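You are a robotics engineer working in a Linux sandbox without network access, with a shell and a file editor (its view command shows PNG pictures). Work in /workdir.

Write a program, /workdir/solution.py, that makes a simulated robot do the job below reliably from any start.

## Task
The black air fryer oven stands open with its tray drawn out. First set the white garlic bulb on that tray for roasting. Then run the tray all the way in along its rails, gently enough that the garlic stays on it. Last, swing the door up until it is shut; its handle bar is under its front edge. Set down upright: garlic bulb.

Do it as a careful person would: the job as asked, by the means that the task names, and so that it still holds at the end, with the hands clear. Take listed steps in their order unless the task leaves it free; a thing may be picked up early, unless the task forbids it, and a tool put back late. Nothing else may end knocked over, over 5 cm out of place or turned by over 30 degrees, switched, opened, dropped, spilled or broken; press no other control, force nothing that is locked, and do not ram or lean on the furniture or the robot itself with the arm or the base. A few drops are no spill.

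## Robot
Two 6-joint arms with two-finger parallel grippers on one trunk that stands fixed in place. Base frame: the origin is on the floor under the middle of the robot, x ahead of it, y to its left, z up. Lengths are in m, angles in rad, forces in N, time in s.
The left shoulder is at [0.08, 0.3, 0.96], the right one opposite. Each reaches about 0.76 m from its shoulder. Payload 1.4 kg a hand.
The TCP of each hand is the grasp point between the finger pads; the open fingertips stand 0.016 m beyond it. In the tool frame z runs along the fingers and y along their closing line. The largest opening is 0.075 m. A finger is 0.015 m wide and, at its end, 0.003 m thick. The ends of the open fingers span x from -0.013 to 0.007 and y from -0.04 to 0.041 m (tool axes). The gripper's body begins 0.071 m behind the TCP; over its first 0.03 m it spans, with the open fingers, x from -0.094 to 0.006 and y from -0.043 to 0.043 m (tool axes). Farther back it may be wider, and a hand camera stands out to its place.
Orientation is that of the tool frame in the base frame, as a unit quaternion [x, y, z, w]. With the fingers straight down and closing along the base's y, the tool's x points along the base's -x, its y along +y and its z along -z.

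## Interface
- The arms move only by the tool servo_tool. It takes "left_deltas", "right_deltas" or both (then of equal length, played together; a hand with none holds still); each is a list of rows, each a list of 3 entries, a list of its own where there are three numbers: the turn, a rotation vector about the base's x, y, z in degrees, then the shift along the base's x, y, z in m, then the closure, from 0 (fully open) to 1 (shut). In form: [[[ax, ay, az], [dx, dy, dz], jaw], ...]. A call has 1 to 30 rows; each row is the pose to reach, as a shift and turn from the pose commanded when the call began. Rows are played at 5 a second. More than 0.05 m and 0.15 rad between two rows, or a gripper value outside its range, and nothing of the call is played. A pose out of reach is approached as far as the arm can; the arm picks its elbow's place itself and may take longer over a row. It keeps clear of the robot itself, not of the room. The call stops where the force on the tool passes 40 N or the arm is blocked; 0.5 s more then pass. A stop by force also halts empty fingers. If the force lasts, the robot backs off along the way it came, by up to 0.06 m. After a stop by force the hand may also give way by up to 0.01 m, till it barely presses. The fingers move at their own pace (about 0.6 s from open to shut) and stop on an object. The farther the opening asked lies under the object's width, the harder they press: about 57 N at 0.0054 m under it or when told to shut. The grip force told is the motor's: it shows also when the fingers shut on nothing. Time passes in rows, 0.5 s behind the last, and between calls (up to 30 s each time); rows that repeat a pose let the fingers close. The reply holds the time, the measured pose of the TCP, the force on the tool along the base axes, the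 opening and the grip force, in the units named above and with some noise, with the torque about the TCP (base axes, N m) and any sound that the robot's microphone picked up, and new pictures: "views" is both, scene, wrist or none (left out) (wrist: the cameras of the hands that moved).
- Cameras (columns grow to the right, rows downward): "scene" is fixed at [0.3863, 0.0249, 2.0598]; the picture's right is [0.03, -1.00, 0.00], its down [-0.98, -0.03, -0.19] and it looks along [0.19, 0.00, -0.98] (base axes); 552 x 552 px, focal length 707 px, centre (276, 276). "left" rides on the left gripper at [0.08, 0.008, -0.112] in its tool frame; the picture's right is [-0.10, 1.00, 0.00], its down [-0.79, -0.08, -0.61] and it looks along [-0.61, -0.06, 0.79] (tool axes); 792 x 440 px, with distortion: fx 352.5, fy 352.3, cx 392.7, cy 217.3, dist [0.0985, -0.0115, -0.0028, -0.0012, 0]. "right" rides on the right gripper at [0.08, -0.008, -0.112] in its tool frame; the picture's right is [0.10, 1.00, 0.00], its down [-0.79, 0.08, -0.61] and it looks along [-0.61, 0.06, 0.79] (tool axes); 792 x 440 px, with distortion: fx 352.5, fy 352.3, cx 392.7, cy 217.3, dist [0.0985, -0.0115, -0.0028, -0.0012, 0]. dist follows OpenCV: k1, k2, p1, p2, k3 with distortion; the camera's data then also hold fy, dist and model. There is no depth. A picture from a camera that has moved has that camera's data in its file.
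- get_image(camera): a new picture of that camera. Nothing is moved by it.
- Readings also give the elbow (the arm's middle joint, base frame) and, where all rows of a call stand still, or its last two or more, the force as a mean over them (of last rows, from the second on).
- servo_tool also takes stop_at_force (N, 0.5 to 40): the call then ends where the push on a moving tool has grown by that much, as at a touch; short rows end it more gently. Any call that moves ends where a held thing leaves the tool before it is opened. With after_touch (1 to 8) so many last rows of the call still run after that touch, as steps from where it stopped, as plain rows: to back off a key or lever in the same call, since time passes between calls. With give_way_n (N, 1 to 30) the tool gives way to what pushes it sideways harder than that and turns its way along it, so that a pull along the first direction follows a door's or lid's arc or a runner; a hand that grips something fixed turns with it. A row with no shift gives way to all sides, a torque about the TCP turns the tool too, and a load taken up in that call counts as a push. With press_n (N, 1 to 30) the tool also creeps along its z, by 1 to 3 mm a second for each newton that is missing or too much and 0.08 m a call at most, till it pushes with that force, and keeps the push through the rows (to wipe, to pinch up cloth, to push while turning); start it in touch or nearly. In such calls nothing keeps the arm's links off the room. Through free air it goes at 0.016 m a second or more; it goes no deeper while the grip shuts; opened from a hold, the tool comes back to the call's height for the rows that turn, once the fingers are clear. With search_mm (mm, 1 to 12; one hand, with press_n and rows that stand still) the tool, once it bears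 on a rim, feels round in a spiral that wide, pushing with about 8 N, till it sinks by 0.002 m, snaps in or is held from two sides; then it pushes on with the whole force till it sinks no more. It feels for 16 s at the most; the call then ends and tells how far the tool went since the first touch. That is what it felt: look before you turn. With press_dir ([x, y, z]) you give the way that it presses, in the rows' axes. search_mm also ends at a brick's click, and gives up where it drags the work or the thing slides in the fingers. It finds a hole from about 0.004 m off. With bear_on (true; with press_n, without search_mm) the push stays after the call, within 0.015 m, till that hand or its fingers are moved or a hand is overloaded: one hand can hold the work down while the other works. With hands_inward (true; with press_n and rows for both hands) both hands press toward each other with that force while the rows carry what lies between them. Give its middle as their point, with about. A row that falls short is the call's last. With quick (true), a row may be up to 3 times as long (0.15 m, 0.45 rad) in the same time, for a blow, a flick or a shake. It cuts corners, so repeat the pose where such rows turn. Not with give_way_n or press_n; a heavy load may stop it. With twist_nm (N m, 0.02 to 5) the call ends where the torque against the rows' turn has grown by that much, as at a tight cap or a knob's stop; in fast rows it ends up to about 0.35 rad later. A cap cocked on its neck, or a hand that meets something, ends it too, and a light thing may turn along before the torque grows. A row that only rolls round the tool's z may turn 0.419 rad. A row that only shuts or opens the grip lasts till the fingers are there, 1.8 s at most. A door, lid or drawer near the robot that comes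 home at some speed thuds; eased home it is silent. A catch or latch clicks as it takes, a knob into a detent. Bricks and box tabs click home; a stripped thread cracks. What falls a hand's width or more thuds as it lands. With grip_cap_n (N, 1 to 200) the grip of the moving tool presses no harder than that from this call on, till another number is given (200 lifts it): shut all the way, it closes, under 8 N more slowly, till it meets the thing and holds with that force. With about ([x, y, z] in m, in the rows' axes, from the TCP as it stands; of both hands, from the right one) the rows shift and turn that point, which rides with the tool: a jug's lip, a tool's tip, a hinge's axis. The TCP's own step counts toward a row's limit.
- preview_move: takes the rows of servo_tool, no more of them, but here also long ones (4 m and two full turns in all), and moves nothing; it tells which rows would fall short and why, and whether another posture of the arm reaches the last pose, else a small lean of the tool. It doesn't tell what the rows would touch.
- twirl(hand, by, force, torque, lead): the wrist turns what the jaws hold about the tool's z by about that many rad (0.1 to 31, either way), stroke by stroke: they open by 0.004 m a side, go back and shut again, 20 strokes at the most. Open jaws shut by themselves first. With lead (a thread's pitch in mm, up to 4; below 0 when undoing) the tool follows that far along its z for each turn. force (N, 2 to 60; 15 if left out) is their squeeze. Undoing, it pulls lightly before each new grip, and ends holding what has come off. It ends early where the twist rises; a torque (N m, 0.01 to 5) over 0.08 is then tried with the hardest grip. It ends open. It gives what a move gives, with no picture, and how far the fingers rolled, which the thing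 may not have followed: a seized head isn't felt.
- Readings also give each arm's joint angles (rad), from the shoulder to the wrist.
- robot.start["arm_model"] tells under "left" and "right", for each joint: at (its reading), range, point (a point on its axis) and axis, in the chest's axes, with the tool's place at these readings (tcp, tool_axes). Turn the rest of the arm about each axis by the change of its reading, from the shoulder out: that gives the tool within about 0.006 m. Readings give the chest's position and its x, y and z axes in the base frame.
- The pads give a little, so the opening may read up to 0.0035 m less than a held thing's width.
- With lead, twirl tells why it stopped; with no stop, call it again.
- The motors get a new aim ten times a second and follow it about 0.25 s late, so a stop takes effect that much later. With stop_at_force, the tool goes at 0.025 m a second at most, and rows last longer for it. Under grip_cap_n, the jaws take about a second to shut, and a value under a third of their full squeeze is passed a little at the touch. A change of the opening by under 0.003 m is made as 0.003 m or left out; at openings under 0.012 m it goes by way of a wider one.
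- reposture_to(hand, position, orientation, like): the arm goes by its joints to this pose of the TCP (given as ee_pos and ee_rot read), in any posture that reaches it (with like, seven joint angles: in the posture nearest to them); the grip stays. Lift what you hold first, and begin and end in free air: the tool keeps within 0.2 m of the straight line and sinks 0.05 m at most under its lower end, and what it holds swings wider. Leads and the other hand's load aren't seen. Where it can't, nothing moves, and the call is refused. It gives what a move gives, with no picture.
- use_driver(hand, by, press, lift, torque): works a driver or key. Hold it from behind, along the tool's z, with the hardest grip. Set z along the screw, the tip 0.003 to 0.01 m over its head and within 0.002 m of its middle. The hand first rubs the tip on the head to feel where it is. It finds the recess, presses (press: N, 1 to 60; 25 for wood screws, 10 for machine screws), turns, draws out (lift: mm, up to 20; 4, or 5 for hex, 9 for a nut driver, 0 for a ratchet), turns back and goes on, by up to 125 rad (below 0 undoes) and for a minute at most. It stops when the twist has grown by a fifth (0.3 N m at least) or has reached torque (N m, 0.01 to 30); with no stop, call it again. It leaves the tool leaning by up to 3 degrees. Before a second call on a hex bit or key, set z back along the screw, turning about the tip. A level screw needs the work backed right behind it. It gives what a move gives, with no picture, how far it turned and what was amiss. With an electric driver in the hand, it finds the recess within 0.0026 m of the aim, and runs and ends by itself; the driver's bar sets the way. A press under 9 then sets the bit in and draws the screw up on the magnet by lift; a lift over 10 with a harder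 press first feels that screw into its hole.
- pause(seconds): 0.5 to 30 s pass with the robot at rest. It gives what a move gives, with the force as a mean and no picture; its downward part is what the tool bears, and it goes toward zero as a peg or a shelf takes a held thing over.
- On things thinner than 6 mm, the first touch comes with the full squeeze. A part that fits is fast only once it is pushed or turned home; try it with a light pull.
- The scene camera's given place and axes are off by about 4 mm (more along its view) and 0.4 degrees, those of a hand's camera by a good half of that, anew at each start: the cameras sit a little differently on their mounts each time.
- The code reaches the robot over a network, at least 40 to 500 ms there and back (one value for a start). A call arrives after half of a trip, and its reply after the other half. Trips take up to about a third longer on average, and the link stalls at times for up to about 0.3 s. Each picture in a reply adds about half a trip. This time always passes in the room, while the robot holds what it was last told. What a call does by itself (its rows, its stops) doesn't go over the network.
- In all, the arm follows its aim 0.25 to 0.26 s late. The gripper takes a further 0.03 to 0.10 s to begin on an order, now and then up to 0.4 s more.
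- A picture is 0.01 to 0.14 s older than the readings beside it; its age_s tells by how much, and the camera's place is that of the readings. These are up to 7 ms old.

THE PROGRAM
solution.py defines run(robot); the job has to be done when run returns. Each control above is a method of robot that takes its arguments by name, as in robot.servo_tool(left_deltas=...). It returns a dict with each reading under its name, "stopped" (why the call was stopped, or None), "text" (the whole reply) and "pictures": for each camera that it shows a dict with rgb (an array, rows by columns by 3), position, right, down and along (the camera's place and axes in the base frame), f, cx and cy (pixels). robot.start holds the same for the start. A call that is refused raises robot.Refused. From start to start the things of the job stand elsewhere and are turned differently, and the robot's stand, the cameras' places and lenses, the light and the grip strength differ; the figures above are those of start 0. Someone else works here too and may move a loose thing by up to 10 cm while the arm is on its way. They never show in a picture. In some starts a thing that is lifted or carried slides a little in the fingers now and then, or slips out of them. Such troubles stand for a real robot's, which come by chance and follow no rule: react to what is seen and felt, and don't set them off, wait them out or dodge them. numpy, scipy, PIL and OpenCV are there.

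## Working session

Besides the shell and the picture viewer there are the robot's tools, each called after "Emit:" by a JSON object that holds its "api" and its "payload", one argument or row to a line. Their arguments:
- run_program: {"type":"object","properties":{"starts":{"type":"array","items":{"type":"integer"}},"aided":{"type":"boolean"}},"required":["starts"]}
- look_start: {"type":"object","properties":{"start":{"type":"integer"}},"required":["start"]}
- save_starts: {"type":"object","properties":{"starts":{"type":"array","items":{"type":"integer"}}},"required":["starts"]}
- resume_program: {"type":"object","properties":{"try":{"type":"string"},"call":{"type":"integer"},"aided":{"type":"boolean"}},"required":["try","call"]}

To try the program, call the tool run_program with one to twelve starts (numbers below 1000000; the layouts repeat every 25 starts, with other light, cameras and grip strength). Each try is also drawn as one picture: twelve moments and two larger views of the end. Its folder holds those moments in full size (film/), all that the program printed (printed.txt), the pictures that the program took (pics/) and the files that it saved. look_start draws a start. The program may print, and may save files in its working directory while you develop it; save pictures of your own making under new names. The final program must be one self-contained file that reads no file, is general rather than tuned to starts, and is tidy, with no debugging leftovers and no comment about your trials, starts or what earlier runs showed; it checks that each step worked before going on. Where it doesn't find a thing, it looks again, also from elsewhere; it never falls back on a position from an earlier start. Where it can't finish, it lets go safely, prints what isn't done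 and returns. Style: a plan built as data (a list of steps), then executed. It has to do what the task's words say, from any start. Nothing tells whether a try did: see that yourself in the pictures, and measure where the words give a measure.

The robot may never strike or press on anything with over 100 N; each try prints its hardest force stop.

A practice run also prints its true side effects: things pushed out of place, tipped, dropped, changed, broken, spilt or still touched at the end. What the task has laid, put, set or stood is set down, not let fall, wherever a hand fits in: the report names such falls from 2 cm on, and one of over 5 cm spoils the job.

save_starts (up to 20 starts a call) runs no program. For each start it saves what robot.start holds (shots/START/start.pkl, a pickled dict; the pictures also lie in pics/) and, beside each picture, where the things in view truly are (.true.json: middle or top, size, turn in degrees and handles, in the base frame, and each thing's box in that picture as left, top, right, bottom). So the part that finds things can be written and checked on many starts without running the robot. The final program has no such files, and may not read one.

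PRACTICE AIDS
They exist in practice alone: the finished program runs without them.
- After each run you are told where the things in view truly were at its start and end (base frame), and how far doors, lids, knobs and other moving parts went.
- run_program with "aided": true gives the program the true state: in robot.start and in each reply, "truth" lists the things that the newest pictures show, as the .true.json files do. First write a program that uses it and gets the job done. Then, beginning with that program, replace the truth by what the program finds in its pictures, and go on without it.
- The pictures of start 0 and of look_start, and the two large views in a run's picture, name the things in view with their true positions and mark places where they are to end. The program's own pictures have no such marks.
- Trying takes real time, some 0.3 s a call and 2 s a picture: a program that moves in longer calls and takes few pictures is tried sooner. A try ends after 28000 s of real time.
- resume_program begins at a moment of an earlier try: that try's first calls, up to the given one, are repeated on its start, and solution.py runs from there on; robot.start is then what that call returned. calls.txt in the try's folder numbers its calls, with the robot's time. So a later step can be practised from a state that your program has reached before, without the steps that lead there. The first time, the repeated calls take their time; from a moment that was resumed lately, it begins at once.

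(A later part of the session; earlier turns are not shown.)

```bash
cd /workdir/dev; cat p5_steps.py
```

```text
# ---------------------------------------------------------------- the job

SURE_OUTLINE, GOOD_OUTLINE, GOOD_EDGES = 0.45, 0.31, 0.4
FINGERTIP = 0.016 * Z

# The door's swing: its angle, the hand's yaw and pitch (degrees), and how far the
# command leads the soft wrist to bear the door's weight (m). First the hand turns
# with the bar; then it lets the bar pivot in a light grip and comes level.
DOOR_LIFT = [(79, 0, 26, 0.04), (73, 0, 32, 0.045), (65, 0, 39, 0.045), (57, 0, 46, 0.045), (52, 0, 50, 0.045)]
DOOR_CLOSE = [(54, 0, 35, 0.025), (54, 0, 20, 0.025), (54, -3, 8, 0.03), (46, -6, 6, 0.05), (38, -9, 4, 0.045),
              (30, -12, 2, 0.035), (22, -15, 0, 0.025), (14, -15, 0, 0.015), (6, -15, 0, 0.005), (2, -15, 0, 0)]
DOOR_LOWER = [(14, -15, 0, 0.01), (30, -12, 2, 0.02), (46, -6, 6, 0.025), (58, 0, 15, 0.025), (70, 0, 22, 0.02),
              (82, 0, 25, 0)]


def require(condition, complaint):
    if not condition:
        raise Trouble(complaint)


def require_sight(hand, condition, complaint):
    """A hand that does not see what it expects may be wrong about itself."""
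    if not condition:
        hand.forget()
        raise Trouble(complaint)


class Job:
    def __init__(self, robot):
        self.robot = robot  #dbg
        self.hands = self.left, self.right = Hand(robot, "left"), Hand(robot, "right")
        self.kitchen = Kitchen()
        self.maybe_tipped = self.maybe_fallen = False
        self.spreads = cycle((104, 88, 64))

    @property
    def oven(self):
        return self.kitchen.oven

    # ---- moving and looking

    def rest(self, hand):
        goal = Pose(np.array([0.33, 0.93 * hand.column[1], 1.03]), attitude(0, 45))
        if np.linalg.norm(hand.position - goal.position) > 0.04:
            hand.go(*(self.kitchen.way(hand, hand.pose, goal, 0.02)[1:] if self.oven else [goal]), speed=0.2)

    def clear_hands(self):
        for hand in self.hands:
            self.rest(hand)

    def travel(self, hand, goal):
        self.rest(self.left if hand is self.right else self.right)
        note('lag', hand.name, mm(hand.lag))  #dbg
        if np.linalg.norm(hand.lag) > 0.015:
            hand.settle()
        require(hand.go(*self.kitchen.way(hand, hand.pose, goal, 0.03)[1:], speed=0.2), "the hand's way is blocked")

    def overviews(self):
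        """Pictures of the counter, each with its way to find the oven: the scene camera's, then each hand's."""
        self.clear_hands()
        self.right.play([self.right.aim], views="scene")
        view = View(self.right.reply["pictures"]["scene"])
        for hand in self.hands:
            hand.hide_in(view)
        yield view, find_oven_from_above
        for hand in (self.right, self.left):
            hand.go((np.array([0.46, 0.55 * hand.column[1], 1.15]), attitude(0, 95)))
            hand.look()
            view = hand.level(self.oven or Oven(X))
            self.rest(hand)
            yield view, find_oven_from_front

    def survey(self):
        """Find the things. Gives the picture that shows the garlic."""
        for view, find_oven in self.overviews():
            self.kitchen.oven = self.oven or find_oven(view)
            garlic = self.oven and find_garlic(view, self.oven)
            overlay(view, 'survey', door_plan_edges(self.oven) if self.oven else (), garlic); note('survey', self.oven and (mm(self.oven.origin), np.degrees(self.oven.yaw).round(1)), garlic and mm(garlic.waist), garlic and garlic.match, true_of(self.robot, 'garlic'))  #dbg
            if garlic and garlic.match > SURE_OUTLINE:
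                self.kitchen.garlic, self.kitchen.berries = garlic, find_berries(view)
                return view
        raise Trouble(f"the {'garlic' if self.oven else 'oven'} is nowhere in sight")

    def view_garlic(self, hand):
        """A picture of the garlic, with the hand's turn corrected: roughly by where
        the garlic shows in it, then finely by the straight lines around it."""
        seen, guess = fit_garlic(hand.look(), self.kitchen.garlic, 0.05), copy(hand)
        note('rough', mm(seen.waist - self.kitchen.garlic.waist), seen.match)  #dbg
        if seen.match > GOOD_OUTLINE:
            guess.place(seen.waist, self.kitchen.garlic.waist, 0.1)
        return hand.level(self.oven, guess.view())

    def inspect(self):
        """Find the garlic, and see from above and from two sides how it lies."""
        views, spread = [self.survey()], next(self.spreads)
        _, poses, hand = max(((*self.kitchen.lookouts(hand, spread), hand) for hand in self.hands),
                             key=lambda lookout: lookout[0])
        require(poses, "no hand can get a look at the garlic")
        for pose in poses:
            self.travel(hand, pose)
            views.append(self.view_garlic(hand))
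        lie = fit_lie(views, self.kitchen.garlic.waist, 0.028)
        keep(views, self.kitchen.garlic.waist); [overlay(v, f'lie{i}', (), fit_garlic(v, lie._replace(waist=self.kitchen.garlic.waist), 0.028)) for i, v in enumerate(views)]; note('inspect', hand.name, [int(ypr(p.axes)[0]) for p in poses], tilt_of(lie.axis), heading(lie.axis), lie.match, true_of(self.robot, 'garlic'))  #dbg
        require_sight(hand, lie.match > GOOD_OUTLINE, "the garlic is not where it was")
        waist = self.oven.resting(views[0].eye, lie.waist)
        self.kitchen.garlic = Bulb(waist + (waist_height(tilt_of(lie.axis)) - GARLIC_WAIST) * Z, lie.axis)

    def sight_garlic(self, hand, view, reach):
        """Correct where the hand is taken to be by the garlic's outline, if that fits best within reach.

        The wider the reach, the likelier a chance match, so the better the outline has to fit.
        """
        garlic = self.kitchen.garlic
        seen = best_fit(fit_garlic(view, garlic, search) for search in (reach, 0.05))
        overlay(view, 'pick', (), seen); note('pick', hand.name, 'miss', mm(seen.waist - garlic.waist), seen.match, ypr(hand.axes), true_of(self.robot, 'garlic'))  #dbg
        require_sight(hand, seen.match > 0.2 + 4 * reach and np.linalg.norm(seen.waist - garlic.waist) < reach + 0.008,
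                      "the garlic is not where it was")
        hand.place(seen.waist, garlic.waist, 0.03)
        note('state', np.degrees(hand.errors[:9]).round(1), mm(hand.errors[9:]))  #dbg

    def sight_oven(self, hand, edges_of, reach):
        """Correct where the hand is taken to be by some of the oven's edges."""
        hand.look()
        view = hand.level(self.oven)
        edges = edges_of(self.oven, view.eye)
        shift, match = align_edges(view, edges, (reach,) * 3, reach / 8)
        view.move(np.eye(3), view.eye, -shift); overlay(view, 'sight', edges); note('sight', 'shift', mm(shift), match)  #dbg
        require_sight(hand, match > GOOD_EDGES, "the oven's edges are not where they should be")
        middle = np.mean([edge[:2] for edge in edges], (0, 1))
        hand.place(middle + shift, middle, 0.005)
        note('state', np.degrees(hand.errors[:9]).round(1), mm(hand.errors[9:]))  #dbg

    # ---- the garlic

    def approach(self):
        """Plan the next carry and go to its start; plan it anew once the hand's errors are known.

        A tight grasp is taken only when no better one turns up.
        """
        for least_room in (BARE, BARE, BARE, TIGHT):
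            carry = self.kitchen.next_carry(self.hands, *self.hands)
            hand, planned = carry.hand, carry.pick_axes
            require(carry.room > HOPELESS, "the garlic is out of reach")
            note('carry', hand.name, carry.room, carry.merit, ypr(planned), mm(carry.hold), mm(self.oven.local(carry.goal.waist)), ypr(carry.put_axes), tilt_of(carry.goal.axis))  #dbg
            position = self.kitchen.garlic.waist - planned @ carry.hold + standoff(planned)
            self.travel(hand, Pose(position, planned @ turn(0.15 * Y) if carry.grip is BY_TOP else planned))
            self.sight_garlic(hand, self.view_garlic(hand), 0.028)
            carry = self.kitchen.next_carry([hand], *self.hands)
            if carry.room > least_room and np.linalg.norm(turn_vector(carry.pick_axes @ planned.T)) < 0.2:
                note('carry!', hand.name, carry.room, carry.merit, ypr(carry.pick_axes), mm(carry.hold), mm(self.oven.local(carry.goal.waist)), ypr(carry.put_axes), tilt_of(carry.goal.axis))  #dbg
                return carry
        raise Trouble("no way to take the garlic was found")

    def pick(self, carry):
        """Close in on the garlic by sight and grip it. Gives the garlic's waist in tool axes."""
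        hand, axes, waist = carry.hand, carry.pick_axes, self.kitchen.garlic.waist
        grasp = waist - axes @ carry.hold
        hand.ease(grasp + 0.45 * standoff(axes), axes, 0.009)
        self.sight_garlic(hand, hand.look(), 0.01)
        hand.ease(grasp, axes)
        note('grasp', mm((waist - hand.position) @ hand.axes))  #dbg
        hand.grip(0, carry.grip.force, rows=1)
        held = (waist - hand.position) @ hand.axes * [1, 0, 1]
        note('gripped', mm(held), hand.opening)  #dbg
        require_sight(hand, carry.grip.width < hand.opening < 0.06, "the fingers missed the garlic")
        return held

    def lower(self, hand, position):
        """Lower the hand toward a position, and on till the garlic in it stands firm."""
        hand.nudge(position + 0.012 * Z - hand.position, speed=0.04)
        heights = [hand.position[2]]
        for _ in range(14):
            require(hand.holds(STEM_WIDTH), "the garlic slipped from the fingers")
            hand.nudge(-0.0035 * Z)
            heights.append(hand.position[2])
            note('down', mm(hand.position - position), mm(hand.lag), hand.opening)  #dbg
            if len(heights) > 2 and heights[-3] - heights[-1] < 0.0018 and hand.lag[2] < -0.006:
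                break
        hand.nudge(hand.lag * [0, 0, -0.6])

    def set_down(self, carry, held):
        """Carry the garlic to its goal; take it back if it slides in the fingers or the way is barred twice."""
        hand, start, gripped = carry.hand, carry.hand.pose, carry.hand.opening
        end = goal = Pose(carry.goal.waist - carry.put_axes @ held, carry.put_axes)
        here = Pose(start.position + 0.025 * Z, start.axes)
        for stops in range(4):
            above = Pose(end.position + 0.025 * Z, end.axes)
            arrived = hand.go(here, *self.kitchen.way(hand, here, above, 0.028, held), above, speed=0.12)
            require(hand.holds(STEM_WIDTH), "the garlic slipped from the fingers")
            if arrived:
                break
            here, end = hand.pose, goal if stops == 0 and hand.holds(carry.grip.width) else start
        self.lower(hand, end.position)
        require(hand.holds(gripped - 0.005), "the garlic slid in the fingers")
        require(end is goal, "the garlic did not get to its place")

    def move_garlic(self):
        """One carry: onto the tray, or to where it can be taken better.

        A garlic that stands on the tray is taken again only if it fell there and the hand has room.
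        """
        kitchen = self.kitchen
        if self.maybe_tipped:
            self.inspect()
        else:
            self.survey()
        self.maybe_tipped = True
        if kitchen.garlic_stands_on_tray():
            if not self.maybe_fallen or kitchen.best_carry(self.left, kitchen.tray_spots(), BY_WAIST).room < 0:
                return
        carry = self.approach()
        hand = carry.hand
        try:
            held = self.pick(carry)
            if carry.grip is BY_TOP:
                hand.nudge(carry.goal.waist - kitchen.garlic.waist, speed=0.03)
                note('dragged', mm(hand.position + hand.axes @ held - carry.goal.waist), hand.opening, ypr(hand.axes))  #dbg
            else:
                require(hand.holds(carry.grip.width) and np.linalg.norm(held - carry.hold) < 0.011,
                        "the fingers have no good hold of the garlic")
                self.maybe_fallen = True
                self.set_down(carry, held)
                self.maybe_fallen = False
        finally:
            if hand.closure:
                hand.grip(FULL_OPENING, carry.grip.force)
            hand.go((hand.position + 0.7 * standoff(hand.axes), hand.axes), speed=0.08)
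        kitchen.garlic, self.maybe_tipped = carry.goal, carry.grip is BY_TOP or tilt_of(carry.goal.axis) > 12

    def garlic_on_tray(self):
        if self.kitchen.garlic_is_on_tray():
            self.maybe_tipped = True
            self.inspect()
        return self.kitchen.garlic_stands_on_tray()

    # ---- the tray

    def run_tray_in(self):
        """Push the tray by its front rim with the fingertips, slowly, till it stops."""
        hand, oven, y, inward = self.left, self.oven, 0.06, self.oven.axes @ X

        def tip_at(x, z, yaw, pitch):
            axes = attitude(yaw, pitch, -90)
            return Pose(oven.world([x, y, z]) - axes @ FINGERTIP, axes)

        def tip_x():
            return oven.local(hand.position + hand.axes @ FINGERTIP)[0]

        self.travel(hand, Pose(oven.world([-0.333, 0, 0.106]), attitude(-10, 30)))
        self.sight_oven(hand, front_edges, 0.03)
        hand.grip(0.008, rows=1)
        try:
            hand.go(tip_at(-0.285, 0.105, -10, 22), tip_at(TRAY_FRONT - 0.037, 0.094, -10, 22))
            if oven.tray_in == 0:
                self.sight_oven(hand, tray_front_edges, 0.008)
            hand.ease(*tip_at(TRAY_FRONT - 0.012, 0.085, -10, 22), 0.002)
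            hand.go(tip_at(TRAY_FRONT + TRAY_TRAVEL - 0.012, 0.085, -12, 12), speed=0.05)
            stalls = 0
            for _ in range(20):
                before = tip_x()
                hand.nudge(0.003 * inward)
                stalls = stalls + 1 if tip_x() - before < 0.001 else 0
                note('push', tip_x(), mm(hand.lag))  #dbg
                if stalls >= 2 and hand.lag @ inward > 0.008:
                    break
            oven.tray_in = min(tip_x() - TRAY_FRONT, TRAY_TRAVEL)
        finally:
            hand.go(tip_at(min(tip_x(), -0.085), 0.105, -10, 15), tip_at(-0.3, 0.105, -10, 15))
            hand.grip(FULL_OPENING, rows=1)
        require(stalls >= 2 and oven.tray_in > TRAY_TRAVEL - 0.014, "the tray did not reach its stop")
        oven.tray_in = TRAY_TRAVEL

    def garlic_inside(self):
        """Whether the garlic has gone in with the tray and stands on it, seen from up to three places."""
        hand, oven = self.left, self.oven
        places = [oven.on_tray(back, y, TRAY_FLOOR + GARLIC_WAIST) for back, y in grid([0.06, 0.16], span(0.12, 0.04))]
        for yaw in (0, -15, 15):
            self.travel(hand, Pose(oven.on_tray(0.06, 0, 0.17) - 0.28 * attitude(yaw, 0)[:, 2], attitude(yaw, 38)))
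            hand.look()
            view = hand.level(oven)
            seen = best_fit(fit_garlic(view, Bulb(place), 0.025) for place in places)
            overlay(view, 'inside', (), seen); note('inside', mm(seen.waist - self.kitchen.garlic.waist - 0.17 * X), seen.match, true_of(self.robot, 'garlic'), true_of(self.robot, 'tray'))  #dbg
            if seen.match > GOOD_OUTLINE:
                return True
        return False

    # ---- the door

    def take_bar(self, y):
        """Slide the lower finger along the counter under the handle bar, and grip. Gives the bar in tool axes."""
        hand, oven = self.left, self.oven
        axes, opening, inward = attitude(0, 25, -90), 0.021, oven.axes @ X
        lower_tip = FINGERTIP - np.sign(axes[2, 1]) * (opening / 2 + 0.003) * Y
        hand.grip(opening, rows=1)
        hand.ease(oven.world([-0.268, y, 0.006]) - axes @ lower_tip, axes)
        hand.nudge(-0.014 * Z, speed=0.03)
        bar, short = oven.on_door(BAR_ALONG, y, BAR_OUT), np.inf
        for _ in range(6):
            before, short = short, (bar - hand.position - hand.axes @ lower_tip) @ inward + 0.004
            note('in', mm(oven.local(hand.position + hand.axes @ lower_tip)), mm(hand.lag))  #dbg
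            if short < (0.004 if before - short < 0.0012 else 0.0015) or hand.lag @ inward > 0.005:
                break
            hand.nudge((short - 0.004 if short > 0.012 else min(short, 0.003)) * inward, speed=0.03)
        hand.nudge(0.008 * inward + (0.016 - hand.lag[2]) * Z, speed=0.03)
        note('in', mm(oven.local(hand.position + hand.axes @ lower_tip)), mm(hand.lag))  #dbg
        for force in (15, 60):
            hand.grip(0, force, rows=1)
        depth = (bar - hand.position) @ inward / (hand.axes[:, 2] @ inward)
        note('bar', mm(depth), hand.opening, mm(oven.local(hand.position)))  #dbg
        require(hand.holds(BAR_WIDTH) and hand.opening < 0.017 and depth < 0.011, "the fingers missed the handle bar")
        return depth * Z

    def shut_door(self):
        """Swing the door up by its bar and press it home. If it won't go, let it down again gently."""
        hand, oven, y, inward = self.left, self.oven, -0.005, self.oven.axes @ X

        def swing(rows):
            poses = []
            for angle, yaw, pitch, lead in rows:
                position = oven.on_door(BAR_ALONG, y, BAR_OUT, np.radians(angle)) - attitude(yaw, pitch, -90) @ bar
                up = 0.45 * Z - 0.55 * attitude(yaw, pitch)[:, 0]
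                poses.append((position + lead * up, attitude(yaw, pitch - 131 * lead, -90)))
            done = hand.go(*poses, speed=0.07)
            note('swing', done, door_angle(), hand.opening, mm(hand.lag))  #dbg
            return done and hand.holds(BAR_WIDTH)

        def door_angle():
            x, _, z = oven.local(hand.position + hand.axes @ bar)
            return np.degrees(np.arctan2(-x, z - HINGE_Z) - np.arctan2(BAR_OUT, BAR_ALONG))

        self.travel(hand, Pose(oven.world([-0.3, y, 0.07]), attitude(0, 25, -90)))
        self.sight_oven(hand, front_edges, 0.012)
        try:
            bar = self.take_bar(y)
            raised = swing(DOOR_LIFT) and door_angle() < 62
            hand.grip(0, 10, rows=1)
            if not (raised and swing(DOOR_CLOSE) and door_angle() < 8):
                if hand.holds(BAR_WIDTH):
                    swing([row for row in DOOR_LOWER if row[0] >= min(door_angle(), 82)])
                raise Trouble("the door did not swing shut")
            presses = 11
            while presses and hand.lag @ inward < 0.012:
                hand.nudge(0.003 * inward)
                note('push', door_angle(), mm(hand.lag))  #dbg
                presses = min(presses - 1, 2) if "click" in hand.reply["text"] else presses - 1
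        finally:
            hand.grip(FULL_OPENING if hand.position[2] > COUNTER_Z + 0.1 else 0.03)
            hand.nudge(-0.07 * hand.axes[:, 2])
            hand.grip(FULL_OPENING, rows=1)

    def door_is_shut(self):
        """Whether the handle bar, let go of, is where a shut door has it."""
        self.left.look()
        view, shut = self.left.level(self.oven), replace(self.oven, door=0.0)
        shift, match = align_edges(view, handle_edges(shut, view.eye), (0.02,) * 3, 0.0025)
        note('door', mm(shift), match, true_of(self.robot, 'door'))  #dbg
        if match > GOOD_EDGES and np.linalg.norm(shift) < 0.012:
            self.kitchen.oven = shut
        return self.oven is shut

    def hands_are_clear(self):
        return all(self.kitchen.clearance(hand.position + hand_shape(hand.opening) @ hand.axes.T).min() > 0.02
                   for hand in self.hands)


Step = namedtuple("Step", "goal action check tries")
PLAN = [Step("set the garlic upright on the tray", Job.move_garlic, Job.garlic_on_tray, 24),
        Step("run the tray all the way in", Job.run_tray_in, Job.garlic_inside, 2),
        Step("swing the door shut", Job.shut_door, Job.door_is_shut, 3),
        Step("take the hands clear", Job.clear_hands, Job.hands_are_clear, 2)]


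def carry_out(robot, job, step):
    """Do a step, again if need be, till its check says that it has worked."""
    for _ in range(step.tries):
        try:
            step.action(job)
            if step.check(job):
                return True
        except (Trouble, robot.Refused, ValueError, IndexError, cv2.error) as trouble:
            print(f"Trying to {step.goal}: {trouble}.")
            note('TROUBLE', trouble)  #dbg
    return False


def run(robot):
    job = Job(robot)
    for index, step in enumerate(PLAN):
        if not carry_out(robot, job, step):
            carry_out(robot, job, PLAN[-1])
            print("Not done:", "; ".join(step.goal for step in PLAN[index:-1] or [step]))
            return
    print("Done.")
```

```bash
cd /workdir; ls runs/047_start23 runs/047_start23/film runs/047_start23/pics | head -100; sed -n 1,60p runs/047_start23/calls.txt | cut -c1-220; cat dev/e11.py
```

```text
runs/047_start23:
calls.txt
film
film.png
lie_019.pkl
lie_045.pkl
lie_068.pkl
lie_094.pkl
lie_117.pkl
lie_140.pkl
lie_163.pkl
lie_186.pkl
lie_209.pkl
lie_229.pkl
lie_249.pkl
lie_269.pkl
lie_283.pkl
lie_291.pkl
lie_299.pkl
lie_307.pkl
lie_315.pkl
lie_323.pkl
lie_331.pkl
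lie_339.pkl
lie_347.pkl
lie_355.pkl
lie_363.pkl
log.pkl
notes.txt
ov_003_survey.jpg
ov_006_pick.jpg
ov_010_pick.jpg
ov_013_survey.jpg
ov_019_lie0.jpg
ov_019_lie1.jpg
ov_019_lie2.jpg
ov_022_pick.jpg
ov_026_pick.jpg
ov_039_survey.jpg
ov_045_lie0.jpg
ov_045_lie1.jpg
ov_045_lie2.jpg
ov_048_pick.jpg
ov_052_pick.jpg
ov_062_survey.jpg
ov_068_lie0.jpg
ov_068_lie1.jpg
ov_068_lie2.jpg
ov_071_pick.jpg
ov_075_pick.jpg
ov_088_survey.jpg
ov_094_lie0.jpg
ov_094_lie1.jpg
ov_094_lie2.jpg
ov_097_pick.jpg
ov_101_pick.jpg
ov_111_survey.jpg
ov_117_lie0.jpg
ov_117_lie1.jpg
ov_117_lie2.jpg
ov_120_pick.jpg
ov_124_pick.jpg
ov_134_survey.jpg
ov_140_lie0.jpg
ov_140_lie1.jpg
ov_140_lie2.jpg
ov_143_pick.jpg
ov_147_pick.jpg
ov_157_survey.jpg
ov_163_lie0.jpg
ov_163_lie1.jpg
ov_163_lie2.jpg
ov_166_pick.jpg
ov_170_pick.jpg
ov_180_survey.jpg
ov_186_lie0.jpg
ov_186_lie1.jpg
ov_186_lie2.jpg
ov_189_pick.jpg
ov_193_pick.jpg
ov_203_survey.jpg
ov_209_lie0.jpg
ov_209_lie1.jpg
ov_209_lie2.jpg
ov_212_pick.jpg
ov_215_pick.jpg
ov_218_pick.jpg
ov_221_pick.jpg
ov_223_survey.jpg
ov_229_lie0.jpg
ov_229_lie1.jpg
ov_229_lie2.jpg
ov_232_pick.jpg
ov_235_pick.jpg
ov_238_pick.jpg
ov_241_pick.jpg
ov_243_survey.jpg
ov_249_lie0.jpg
ov_249_lie1.jpg
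ov_249_lie2.jpg
1 3.2 s servo_tool
2 6.3 s servo_tool
3 7.0 s servo_tool
4 12.3 s servo_tool
5 13.1 s servo_tool
6 13.9 s servo_tool
7 17.5 s servo_tool
8 18.2 s servo_tool
9 19.0 s servo_tool
10 19.9 s servo_tool
11 22.3 s servo_tool
12 25.8 s servo_tool
13 26.5 s servo_tool
14 30.7 s servo_tool
15 31.5 s servo_tool
16 32.3 s servo_tool
17 36.1 s servo_tool
18 36.9 s servo_tool
19 37.8 s servo_tool
20 50.1 s servo_tool
21 50.9 s servo_tool
22 51.8 s servo_tool
23 55.2 s servo_tool
24 56.2 s servo_tool
25 57.0 s servo_tool
26 58.1 s servo_tool
27 60.0 s servo_tool
28 61.0 s servo_tool
29 61.8 s servo_tool
30 62.6 s servo_tool
31 67.3 s servo_tool
32 69.1 s servo_tool
33 72.1 s pause
34 73.1 s servo_tool
35 74.5 s servo_tool
36 75.5 s servo_tool
37 77.5 s servo_tool
38 81.0 s servo_tool
39 81.8 s servo_tool
40 85.7 s servo_tool
41 86.5 s servo_tool
42 87.3 s servo_tool
43 91.1 s servo_tool
44 91.9 s servo_tool
45 92.8 s servo_tool
46 105.5 s servo_tool
47 106.3 s servo_tool
48 107.2 s servo_tool
49 110.2 s servo_tool
50 111.3 s servo_tool
51 112.1 s servo_tool
52 112.9 s servo_tool
53 114.8 s servo_tool
54 115.7 s servo_tool
55 116.5 s servo_tool
56 121.7 s servo_tool
57 122.8 s servo_tool
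58 123.8 s servo_tool
59 124.8 s servo_tool
60 127.2 s servo_tool
def forced(self, hands, left, right):
    out = unit((self.garlic.waist - right.column) * [1, 1, 0])
    require(tilt_of(self.garlic.axis) < 30, 'tipped')
    c = self.best_carry(right, self.nearer_spots(right), BY_TOP)
    return c._replace(goal=Bulb(self.garlic.waist - 0.03 * out))
Kitchen.next_carry = forced


def run(robot):
    job = Job(robot)
    for i in range(4):
        try:
            job.move_garlic()
            print(i, 'ok')
        except Trouble as t:
            print(i, t); note('TROUBLE', t)
    job.survey()
```

```bash
cd /workdir; grep -n -E "carry|grasp|gripped|dragged|TROUBLE|survey" runs/047_start93/notes.txt | cut -c1-220 | head -40; echo; grep -n -E "carry!|grasp|gripped|dragged|TROUBLE|survey" runs/047_start23/notes.txt | cut -c1-200 | head -90
```

```text
4:[3] survey (array([775.2, 158.5, 914. ]), np.float64(-1.0)) [ 705.9 -269.9  935. ] 0.675 [([0.705, -0.26, 0.943], 0)]
5:[3] carry right 0.014 0.014 [ 2.7 40.   0. ] [-2.  0.  5.] [-229. -290.   21.] [19.7 40.   0. ] 0.0
15:[6] carry! right 0.014 0.014 [ 2.7 38.   0. ] [-2.  0.  5.] [-229. -290.   21.] [19.7 38.   0. ] 0.0
24:[11] grasp [-3.8 -0.2  5.2]
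26:[12] gripped [-1.  -0.   4.6] 0.051
54:[30] survey (array([775.2, 158.5, 914. ]), np.float64(-1.0)) [ 544.3 -125.9  935. ] 0.705 [([0.543, -0.118, 0.943], 0)]
55:[30] carry left 0.014 0.019 [-9.3 32.   0. ] [-2.  0.  5.] [-83.   0. 100.] [-12.5  32.    0. ] 0.0
65:[33] carry! left 0.014 0.02 [-9.3 32.   0. ] [-2.  0.  5.] [-83.   0. 100.] [-12.5  32.    0. ] 0.0
76:[40] grasp [-1.7  2.3  4.2]
78:[41] gripped [-4.7  0.   3.4] 0.044
101:[57] survey (array([775.2, 158.5, 914. ]), np.float64(-1.0)) [ 698.8  158.5 1014. ] 0.808 [([0.694, 0.166, 1.023], 0)]

4:[3] survey (array([770.3, 159.3, 914. ]), np.float64(-0.5)) [ 712.3 -202.4  935. ] 0.69 [([0.715, -0.194, 0.943], 0)]
15:[6] carry! right 0.01 0.01 [ 0.5 34.   0. ] [-2.  0.  5.] [-209. -270.   21.] [21. 34.  0.] 0.0
23:[11] TROUBLE the garlic is not where it was
26:[13] survey (array([770.3, 159.3, 914. ]), np.float64(-0.5)) [ 785.3 -240.4  935. ] 0.675 [([0.788, -0.233, 0.943], 0)]
53:[22] carry! right 0.001 -0.029 [ 4.7 20.  -0. ] [29.  0. 21.] [ -30.2 -387.    21.8] [ 6.1 24.   0. ] 4.0
65:[30] grasp [31.8 -0.8 23.3]
67:[31] gripped [34.9 -0.  21.2] 0.016
70:[33] dragged [ 42.5 -13.1   8.4] 0.0 [ 4.4 14.9  0.5]
77:[39] survey (array([770.3, 159.3, 914. ]), np.float64(-0.5)) [ 788.4 -240.6  935. ] 0.661 [([0.791, -0.233, 0.943], 0)]
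104:[48] carry! right -0.003 -0.046 [ 4.7 18.   0. ] [29.  0. 21.] [ -28.3 -400.2   22.1] [ 5. 24.  0.] 6.0
115:[55] grasp [41.1 -0.2 22.4]
117:[56] gripped [43.4  0.  19.9] 0.0
122:[60] TROUBLE the fingers missed the garlic
125:[62] survey (array([770.3, 159.3, 914. ]), np.float64(-0.5)) [ 787.4 -240.2  935. ] 0.686 [([0.792, -0.233, 0.943], 0)]
152:[71] carry! right -0.002 -0.039 [ 4.7 20.   0. ] [25.  0. 18.] [ -29.2 -399.6   22.1] [ 5.1 26.   0. ] 6.0
164:[79] grasp [32.4 -0.4 25.4]
166:[80] gripped [38.9 -0.  22.1] 0.01
169:[82] dragged [49.6 -0.2 13.6] 0.0 [ 5.  11.7  0.1]
176:[88] survey (array([770.3, 159.3, 914. ]), np.float64(-0.5)) [ 791.2 -239.7  935. ] 0.685 [([0.793, -0.231, 0.943], 0)]
203:[97] carry! right -0.003 -0.046 [ 4.7 18.   0. ] [29.  0. 21.] [ -25.5 -399.1   22.1] [ 5.1 24.  -0. ] 6.0
214:[104] grasp [36.3  0.5 24.1]
216:[105] gripped [44.2  0.  19.6] 0.0
221:[109] TROUBLE the fingers missed the garlic
224:[111] survey (array([770.3, 159.3, 914. ]), np.float64(-0.5)) [ 792.5 -240.4  935. ] 0.673 [([0.795, -0.232, 0.943], 0)]
251:[120] carry! right -0.003 -0.046 [ 4.6 18.   0. ] [29.  0. 21.] [ -24.3 -399.9   22.1] [ 5. 24. -0.] 6.0
262:[127] grasp [41.8 -0.1 22.9]
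264:[128] gripped [44.6 -0.  21.9] 0.0
269:[132] TROUBLE the fingers missed the garlic
272:[134] survey (array([770.3, 159.3, 914. ]), np.float64(-0.5)) [ 792.5 -240.1  935. ] 0.682 [([0.795, -0.232, 0.943], 0)]
299:[143] carry! right -0.003 -0.046 [ 4.7 18.   0. ] [29.  0. 21.] [ -24.5 -399.8   22.1] [ 5. 24.  0.] 6.0
310:[150] grasp [34.9  0.4 25.3]
312:[151] gripped [44.7 -0.  20.2] 0.0
317:[155] TROUBLE the fingers missed the garlic
320:[157] survey (array([770.3, 159.3, 914. ]), np.float64(-0.5)) [ 796.4 -239.9  935. ] 0.688 [([0.799, -0.232, 0.943], 0)]
347:[166] carry! right -0.003 -0.046 [ 4.7 18.   0. ] [29.  0. 21.] [ -20.4 -399.4   22.1] [ 5. 24. -0.] 6.0
358:[173] grasp [39.8  0.3 25.3]
360:[174] gripped [45.2  0.  22.1] 0.0
365:[178] TROUBLE the fingers missed the garlic
368:[180] survey (array([770.3, 159.3, 914. ]), np.float64(-0.5)) [ 795.9 -240.4  935. ] 0.685 [([0.799, -0.232, 0.943], 0)]
395:[189] carry! right -0.003 -0.047 [ 4.6 18.   0. ] [29.  0. 21.] [ -20.9 -399.8   22.1] [ 5. 24.  0.] 6.0
406:[196] grasp [32.2 -0.7 31.9]
408:[197] gripped [33.9 -0.  31.1] 0.0
413:[201] TROUBLE the fingers missed the garlic
416:[203] survey (array([770.3, 159.3, 914. ]), np.float64(-0.5)) [ 801.  -239.6  935. ] 0.679 [([0.803, -0.231, 0.943], 0)]
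473:[221] TROUBLE no way to take the garlic was found
476:[223] survey (array([770.3, 159.3, 914. ]), np.float64(-0.5)) [ 800.9 -239.5  935. ] 0.679 [([0.803, -0.231, 0.943], 0)]
533:[241] TROUBLE no way to take the garlic was found
536:[243] survey (array([770.3, 159.3, 914. ]), np.float64(-0.5)) [ 800.8 -239.5  935. ] 0.684 [([0.803, -0.231, 0.943], 0)]
593:[261] TROUBLE no way to take the garlic was found
596:[263] survey (array([770.3, 159.3, 914. ]), np.float64(-0.5)) [ 800.9 -239.5  935. ] 0.681 [([0.803, -0.231, 0.943], 0)]
633:[275] TROUBLE the garlic is out of reach
636:[277] survey (array([770.3, 159.3, 914. ]), np.float64(-0.5)) [ 800.8 -239.7  935. ] 0.679 [([0.803, -0.231, 0.943], 0)]
653:[283] TROUBLE the garlic is out of reach
656:[285] survey (array([770.3, 159.3, 914. ]), np.float64(-0.5)) [ 800.6 -239.8  935. ] 0.682 [([0.803, -0.231, 0.943], 0)]
673:[291] TROUBLE the garlic is out of reach
676:[293] survey (array([770.3, 159.3, 914. ]), np.float64(-0.5)) [ 800.7 -239.7  935. ] 0.682 [([0.803, -0.231, 0.943], 0)]
693:[299] TROUBLE the garlic is out of reach
696:[301] survey (array([770.3, 159.3, 914. ]), np.float64(-0.5)) [ 800.9 -239.6  935. ] 0.682 [([0.803, -0.231, 0.943], 0)]
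713:[307] TROUBLE the garlic is out of reach
716:[309] survey (array([770.3, 159.3, 914. ]), np.float64(-0.5)) [ 800.8 -239.6  935. ] 0.68 [([0.803, -0.231, 0.943], 0)]
733:[315] TROUBLE the garlic is out of reach
736:[317] survey (array([770.3, 159.3, 914. ]), np.float64(-0.5)) [ 800.9 -239.2  935. ] 0.683 [([0.803, -0.231, 0.943], 0)]
753:[323] TROUBLE the garlic is out of reach
756:[325] survey (array([770.3, 159.3, 914. ]), np.float64(-0.5)) [ 801.  -239.6  935. ] 0.68 [([0.803, -0.231, 0.943], 0)]
773:[331] TROUBLE the garlic is out of reach
776:[333] survey (array([770.3, 159.3, 914. ]), np.float64(-0.5)) [ 800.9 -239.4  935. ] 0.679 [([0.803, -0.231, 0.943], 0)]
793:[339] TROUBLE the garlic is out of reach
796:[341] survey (array([770.3, 159.3, 914. ]), np.float64(-0.5)) [ 801.  -239.8  935. ] 0.681 [([0.803, -0.231, 0.943], 0)]
813:[347] TROUBLE the garlic is out of reach
816:[349] survey (array([770.3, 159.3, 914. ]), np.float64(-0.5)) [ 800.9 -239.7  935. ] 0.678 [([0.803, -0.231, 0.943], 0)]
833:[355] TROUBLE the garlic is out of reach
836:[357] survey (array([770.3, 159.3, 914. ]), np.float64(-0.5)) [ 800.9 -239.7  935. ] 0.679 [([0.803, -0.231, 0.943], 0)]
853:[363] TROUBLE the garlic is out of reach
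```

```bash
cd /workdir; cat dev/t36.py; cat dev/dbg.py; cat dev/build.py; cat dev/kin.py | head -80
```

```text
import pickle,sys,time
def note(*a): pass
exec(''.join(open('/workdir/dev/'+p).read()+'\n' for p in ['p1_base.py','p2_vision.py','p3_v6.py','p4_plan.py']))
class R: start=pickle.load(open('../runs/033_start70/log.pkl','rb'))[0][2]
l,r=Hand(R,'left'),Hand(R,'right')
k=Kitchen(Oven(np.array([0.773,.17,COUNTER_Z])),None,[])
old=hand_shape
def new(opening):
    s=old(opening).copy()
    s[66:78]=[[x,y,z] for x,z in ((0.08,-0.126),(0.08,-0.108),(0.095,-0.111),(0.109,-0.129)) for y in (-0.02,0,0.02)]
    return s
print(old(.075)[64:79])
for p in (17.6,27.7): print(p,[(f(.075)@attitude(0,p).T)[:,2].min().round(4) for f in (old,new)])
H=np.array([[-.002,0,.005],[.003,0,.008],[.006,0,.011],[.008,0,.014],[.025,0,.018],[.029,0,.021]])
P=np.r_[16:46:1.0]
for name,f in (('old',old),('new',new)):
    hand_shape=f;print(name)
    for x in np.arange(0.73,0.815,0.01):
        ax,room,_=k.grasps(r,np.array([x,-0.3,0.935]),P,[0.],H)
        print(round(x-0.08,3),' '.join(f"{1000*q.max():5.1f}@{P[q.argmax()]:.0f}" for q in room))

# ---- development only
import pickle as _pickle
np.set_printoptions(precision=4, suppress=True, linewidth=200)
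_LOG = []
_TXT = open("notes.txt", "w")
def note(*a):
    print(f"[{len(_LOG)-1}]", *[(x.round(4) if isinstance(x, np.ndarray) else round(float(x), 3) if isinstance(x, float) else x) for x in a], file=_TXT, flush=True)
def mm(v):
    return (np.asarray(v) * 1000).round(1)
def ypr(R):
    return Rotation.from_matrix(R @ np.array([-Z, Y, X])).as_euler("ZYX", degrees=True).round(1)
def overlay(view, name, edges=(), bulb=None):
    im = (255 * (view.rgb / 255) ** .8).astype("uint8").copy()
    for a, b, _ in edges:
        cv2.polylines(im, [(view.project(np.linspace(a, b, 8)) * 16).astype(np.int32)], False, (0, 255, 0), 1, cv2.LINE_AA, 4)
    if bulb is not None:
        for q in garlic_outline(view, bulb.waist, bulb.axis)[0]:
            cv2.circle(im, tuple((q * 16).astype(int).tolist()), 12, (0, 255, 0), -1, cv2.LINE_AA, 4)
    if im.shape[1] > 600:
        im = im[::-1, ::-1]
    cv2.imwrite(f"ov_{len(_LOG)-1:03d}_{name}.jpg", im[..., ::-1])
def keep(views, waist):
    _pickle.dump(([dict(v.__dict__, rgb=v.rgb.astype("uint8"), grey=None, free=v.free > .5) for v in views], waist), open(f"lie_{len(_LOG)-1:03d}.pkl", "wb"))
class Spy:
    def __init__(self, robot):
        self._r = robot; self.Refused = robot.Refused; self.start = robot.start; _LOG.append(("start", {}, robot.start)); self.truth = robot.start.get("truth")
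    def __getattr__(self, name):
        def call(**kw):
            r = getattr(self._r, name)(**kw)
            if "heard" in r["text"]: print("  HEARD", [l for l in r["text"].split("\n") if "heard" in l], file=_TXT)
            _LOG.append((name, kw, r))
            if r.get("truth"): self.truth = r["truth"]
            for h in ("left", "right"):
                if h + "_deltas" in kw:
                    extra = [l for l in r["text"].split("\n") if not l.startswith(("left", "right", "chest", "time", "truth", "stop"))]
                    rows = kw[h + "_deltas"]
                    print(f"    c{len(_LOG)-1} {h[0]} t{r['time']} n{len(rows)} d{mm(rows[-1][1])} j{rows[-1][2]:.2f} -> {mm(r[h+'_ee_pos'])} F{r[h+'_wrist_force']} w{r[h+'_gripper_width']} g{r[h+'_grip_force']} {(r['stopped'] or '')[:90]} {str(extra)[:300] if extra else ''}", file=_TXT, flush=True)
            return r
        return call
def true_of(robot, name):
    if name == "garlic":
        return [(t["centre"], t["tilt"]) for t in robot.truth or () if t["name"] == "garlic bulb"]
    return [t["now"] for t in robot.truth or () if t["name"] == "air fryer oven " + name and "now" in t]
_run = run
def run(robot):
    try:
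        spy = Spy(robot)
        if robot.start["time"] > 0:
            note("resumed", list(robot.start), list(robot.start["pictures"]))
            spy.start = dict(robot.start, pictures={n: robot.get_image(camera=n)["pictures"][n] for n in ("left", "right")})
        _run(spy)
    finally:
        _pickle.dump(_LOG, open("log.pkl", "wb"))
import sys,re
# build.py [final] parts...
args=sys.argv[1:];final=args[:1]==['final'];args=args[final:]
parts=args or ['p1_base.py','p2_vision.py','p3_hand.py','p4_plan.py','p5_steps.py']
s=''.join(open('/workdir/dev/'+p).read().rstrip()+'\n\n\n' for p in parts).rstrip()+'\n'
if final: s=''.join(l for l in s.splitlines(True) if not l.rstrip().endswith('#dbg'))
else: s+=open('/workdir/dev/dbg.py').read()
open('/workdir/solution.py','w').write(s);compile(s,'s','exec');print(len(s.splitlines()),'lines')
import numpy as np, pickle
from scipy.spatial.transform import Rotation as Rot
from scipy.optimize import least_squares
np.set_printoptions(precision=3,suppress=True,linewidth=160)
class Arm:
    def __init__(s,model,chest=(0,0,0.96)):
        k=[0,1,3,4,5,6]
        s.at=np.array(model['at'])[k]; s.rng=np.array(model['range'])[k]
        s.pt=np.array(model['point'])[k]+chest; s.ax=np.array(model['axis'])[k]
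        s.ax/=np.linalg.norm(s.ax,axis=1)[:,None]
        s.tcp=np.array(model['tcp'])+chest; s.R=Rot.from_matrix(np.array(model['tool_axes']).T).as_matrix()
    def fk(s,q,full=False):
        R=np.eye(3);t=np.zeros(3);pts=[]
        for i in range(6):
            pts.append(R@s.pt[i]+t)
            Ri=Rot.from_rotvec(s.ax[i]*(q[i]-s.at[i])).as_matrix()
            t=t+R@(s.pt[i]-Ri@s.pt[i]);R=R@Ri
        if full: return R@s.tcp+t,R@s.R,pts
        return R@s.tcp+t,R@s.R
    def ik(s,p,R,q0=None):
        def f(q):
            a,B=s.fk(q); return np.r_[a-p,0.2*Rot.from_matrix(B@R.T).as_rotvec()]
        q0=np.array([0,0.8,1.0,0,1.57,0]) if q0 is None else q0
        r=least_squares(f,np.clip(q0,s.rng[:,0]+1e-3,s.rng[:,1]-1e-3),bounds=(s.rng[:,0],s.rng[:,1]))
        return r.x,np.linalg.norm(r.fun)
def ori(yaw,pitch,roll=0):
    F=np.array([[0,0,1],[0,1,0],[-1,0,0.]])
    return Rot.from_euler('ZYX',[yaw,pitch,roll],degrees=True).as_matrix()@F
def load(s): return pickle.load(open(f'/workdir/shots/{s}/start.pkl','rb'))
def backproj(p,u,v,z):
    d=p['along']+p['right']*(u-p['cx'])/p['f']+p['down']*(v-p['cy'])/p['f']
    return p['position']+d*(z-p['position'][2])/d[2]
```

```bash
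cd /workdir/dev; diff p4_plan.py p4_rolled2.py; diff p5_steps.py p5_rolled2.py; ls ../runs | tail -40 | tr '\n' ' '
```

```text
4c4
< Grip = namedtuple("Grip", "holds pitches width force")
---
> Grip = namedtuple("Grip", "pitches opening width force")
7,13c7,16
< # Where the garlic's waist may lie in the hand, at which pitches of the hand, the least opening
< # that holds it, and the squeeze. Shallow holds let the camera under the hand clear the counter
< # with a flatter hand, which reaches farther. The tapering top gives hold enough only for dragging,
< # and only in a very light grip: a firmer one rides up and off it.
< BY_WAIST = Grip(np.array([[-0.002, 0, 0.005], [0.003, 0, 0.008], [0.006, 0, 0.011]]),
<                 np.r_[24:46:2.0, 46:134:4.0], 0.036, 20)
< BY_TOP = Grip(np.array([[0.025, 0, 0.018], [0.029, 0, 0.021]]), np.r_[18:27:2.0], STEM_WIDTH, 3)
---
> # The ways to grip the garlic: at which pitches of the hand, from which opening, the least opening
> # that holds it, and the squeeze. Its stem gives hold enough only for dragging.
> BY_WAIST = Grip(np.r_[24:46:2.0, 46:134:4.0], FULL_OPENING, 0.036, 20)
> BY_STEM = Grip(np.r_[8:29:1.0], 0.03, 0.003, 6)
> # Where its waist may lie in the hand. Shallow holds let the camera under the hand
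> # clear the counter with a flatter hand, which reaches farther.
> HOLDS = np.array([[-0.002, 0, 0.005], [0.003, 0, 0.008], [0.006, 0, 0.011]])
> PINCH = np.array([0.005, 0, 0.008])  # the point between the pads' lower edges that goes to the foot of the stem
> RISE = 0.026
> ROLLS = np.array([0, -36, 36, -45, 45])
79c82
<     def grasps(self, hand, waist, pitches, yaws, holds=BY_WAIST.holds[:1]):
---
>     def grasps(self, hand, waist, pitches, yaws, holds=HOLDS[:1]):
110,116d112
<     def nearer_spots(self, right):
<         """Where a garlic that stands too far off to be lifted may be dragged to."""
<         floors = self.garlic.waist - GARLIC_WAIST * Z - 0.05 * attitude(span(60, 15), 0)[..., 2]
<         floors = floors[self.clearance(floors + 0.03 * Z) > 0.03]
<         merits = [self.grasps(right, floor + GARLIC_WAIST * Z, [30, 34, 38], span(24, 8))[2].max() for floor in floors]
<         return cheapest([Spot(floor, Z, -merit) for floor, merit in zip(floors, merits)], 0.005)
< 
127c123
<     def best_carry(self, hand, spots, grip):
---
>     def best_carry(self, hand, spots):
129,130c125,126
<         best, holds = Carry(-np.inf, -np.inf, *[None] * 6), grip.holds
<         pick_axes, pick_room, pick_merit = self.grasps(hand, self.garlic.waist, grip.pitches, span(128, 8), holds)
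---
>         best = Carry(-np.inf, -np.inf, *[None] * 6)
>         pick_axes, pick_room, pick_merit = self.grasps(hand, self.garlic.waist, BY_WAIST.pitches, span(128, 8), HOLDS)
133c129
<         pick_merit -= 0.006 * held[:, 1] ** 2 + 0.008 * np.clip(swing, 0.1, 0.4) + holds[:, 2:]
---
>         pick_merit -= 0.006 * held[:, 1] ** 2 + 0.008 * np.clip(swing, 0.1, 0.4) + HOLDS[:, 2:]
138c134
<             put_axes, put_room, put_merit = self.grasps(hand, floor + GARLIC_WAIST * Z, PUT_PITCHES, yaws, holds)
---
>             put_axes, put_room, put_merit = self.grasps(hand, floor + GARLIC_WAIST * Z, PUT_PITCHES, yaws, HOLDS)
148c144
<                              hand, grip, holds[hold], pick_axes[picks[pick]], goal, put_axes[put])
---
>                              hand, BY_WAIST, HOLDS[hold], pick_axes[picks[pick]], goal, put_axes[put])
150a147,164
>     def best_drag(self, hand):
>         """How to pinch the stem of a garlic that stands too far off to be lifted, and where to drag it.
> 
>         Rolling the hand swings its camera up from the counter, so that it can lie flatter still.
>         """
>         waist = self.garlic.waist
>         outward = heading(waist - hand.column)
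>         yaw, pitch, roll = grid(span(24, 8), BY_STEM.pitches, ROLLS).T
>         axes = attitude(outward + yaw, pitch, roll)
>         positions = waist + RISE * Z - axes @ PINCH
>         room = self.room(hand, positions, axes)
>         merit = merit_of(room) - 0.012 - 2e-5 * np.abs(yaw) - 1.5e-5 * roll ** 2
>         best = merit.argmax()
>         goal = max(waist - 0.05 * attitude(outward + span(45, 15), 0)[..., 2],
>                    key=lambda goal: self.grasps(hand, goal, [30, 34, 38], span(24, 8))[2].max())
>         return Carry(merit[best], room[best], hand, BY_STEM, (waist - positions[best]) @ axes[best], axes[best],
>                      Bulb(goal), axes[best])
> 
152,154c166,168
<         """Onto the tray if that can be done well at once; else a step toward it, on the counter."""
<         def best(spots, grip=BY_WAIST):
<             return max((self.best_carry(hand, spots, grip) for hand in hands), key=lambda carry: carry.merit)
---
>         """Onto the tray if that can be done well at once; else a step toward it."""
>         def best(spots):
>             return max((self.best_carry(hand, spots) for hand in hands), key=lambda carry: carry.merit)
163,164c177,178
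<             if max(carry.room for carry in carries) < -0.002:
<                 carries.append(best(self.nearer_spots(right), BY_TOP))
---
>             if max(carry.room for carry in carries) < 0.004:
>                 carries += map(self.best_drag, hands)
3a4
> BAR_WIDTH, STEM_WIDTH = 0.009, 0.003  # the least openings at which the fingers hold the handle bar and the garlic
146c147
<             self.travel(hand, Pose(position, planned @ turn(0.15 * Y) if carry.grip is BY_TOP else planned))
---
>             self.travel(hand, Pose(position, planned @ turn(0.18 * Y) if carry.grip is BY_STEM else planned))
159a161
>         hand.grip(carry.grip.opening, rows=1)
161c163
<         note('grasp', mm((waist - hand.position) @ hand.axes))  #dbg
---
>         note('grasp', mm((waist - hand.position) @ hand.axes - carry.hold))  #dbg
162a165
>         hand.play([hand.aim] * 3)
165c168,169
<         require_sight(hand, carry.grip.width < hand.opening < 0.06, "the fingers missed the garlic")
---
>         require_sight(hand, hand.holds(carry.grip.width) and hand.opening < 0.06, "the fingers missed the garlic")
>         require(np.linalg.norm((held - carry.hold)[::2]) < 0.011, "the fingers have no good hold of the garlic")
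209c213
<             if not self.maybe_fallen or kitchen.best_carry(self.left, kitchen.tray_spots(), BY_WAIST).room < 0:
---
>             if not self.maybe_fallen or kitchen.best_carry(self.left, kitchen.tray_spots()).room < 0:
215c219
<             if carry.grip is BY_TOP:
---
>             if carry.grip is BY_STEM:
219,220d222
<                 require(hand.holds(carry.grip.width) and np.linalg.norm(held - carry.hold) < 0.011,
<                         "the fingers have no good hold of the garlic")
226c228
<                 hand.grip(FULL_OPENING, carry.grip.force)
---
>                 hand.grip(carry.grip.opening)
228c230,231
<         kitchen.garlic, self.maybe_tipped = carry.goal, carry.grip is BY_TOP or tilt_of(carry.goal.axis) > 12
---
>             hand.grip(FULL_OPENING, rows=1)
>         kitchen.garlic, self.maybe_tipped = carry.goal, carry.grip is BY_STEM or tilt_of(carry.goal.axis) > 12
034_start70 035_start57 035_start58 036_start58 037_start57 038_start82 038_start83 038_start84 038_start85 038_start86 038_start87 038_start88 038_start89 038_start90 038_start91 038_start92 038_start93 039_start93 040_start93 041_start87 042_start87 043_start18 043_start22 043_start23 044_start19 044_start22 044_start23 045_start31 045_start6 046_start22 046_start23 046_start44 046_start69 047_start19 047_start23 047_start4 047_start44 047_start69 047_start87 047_start93 
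```

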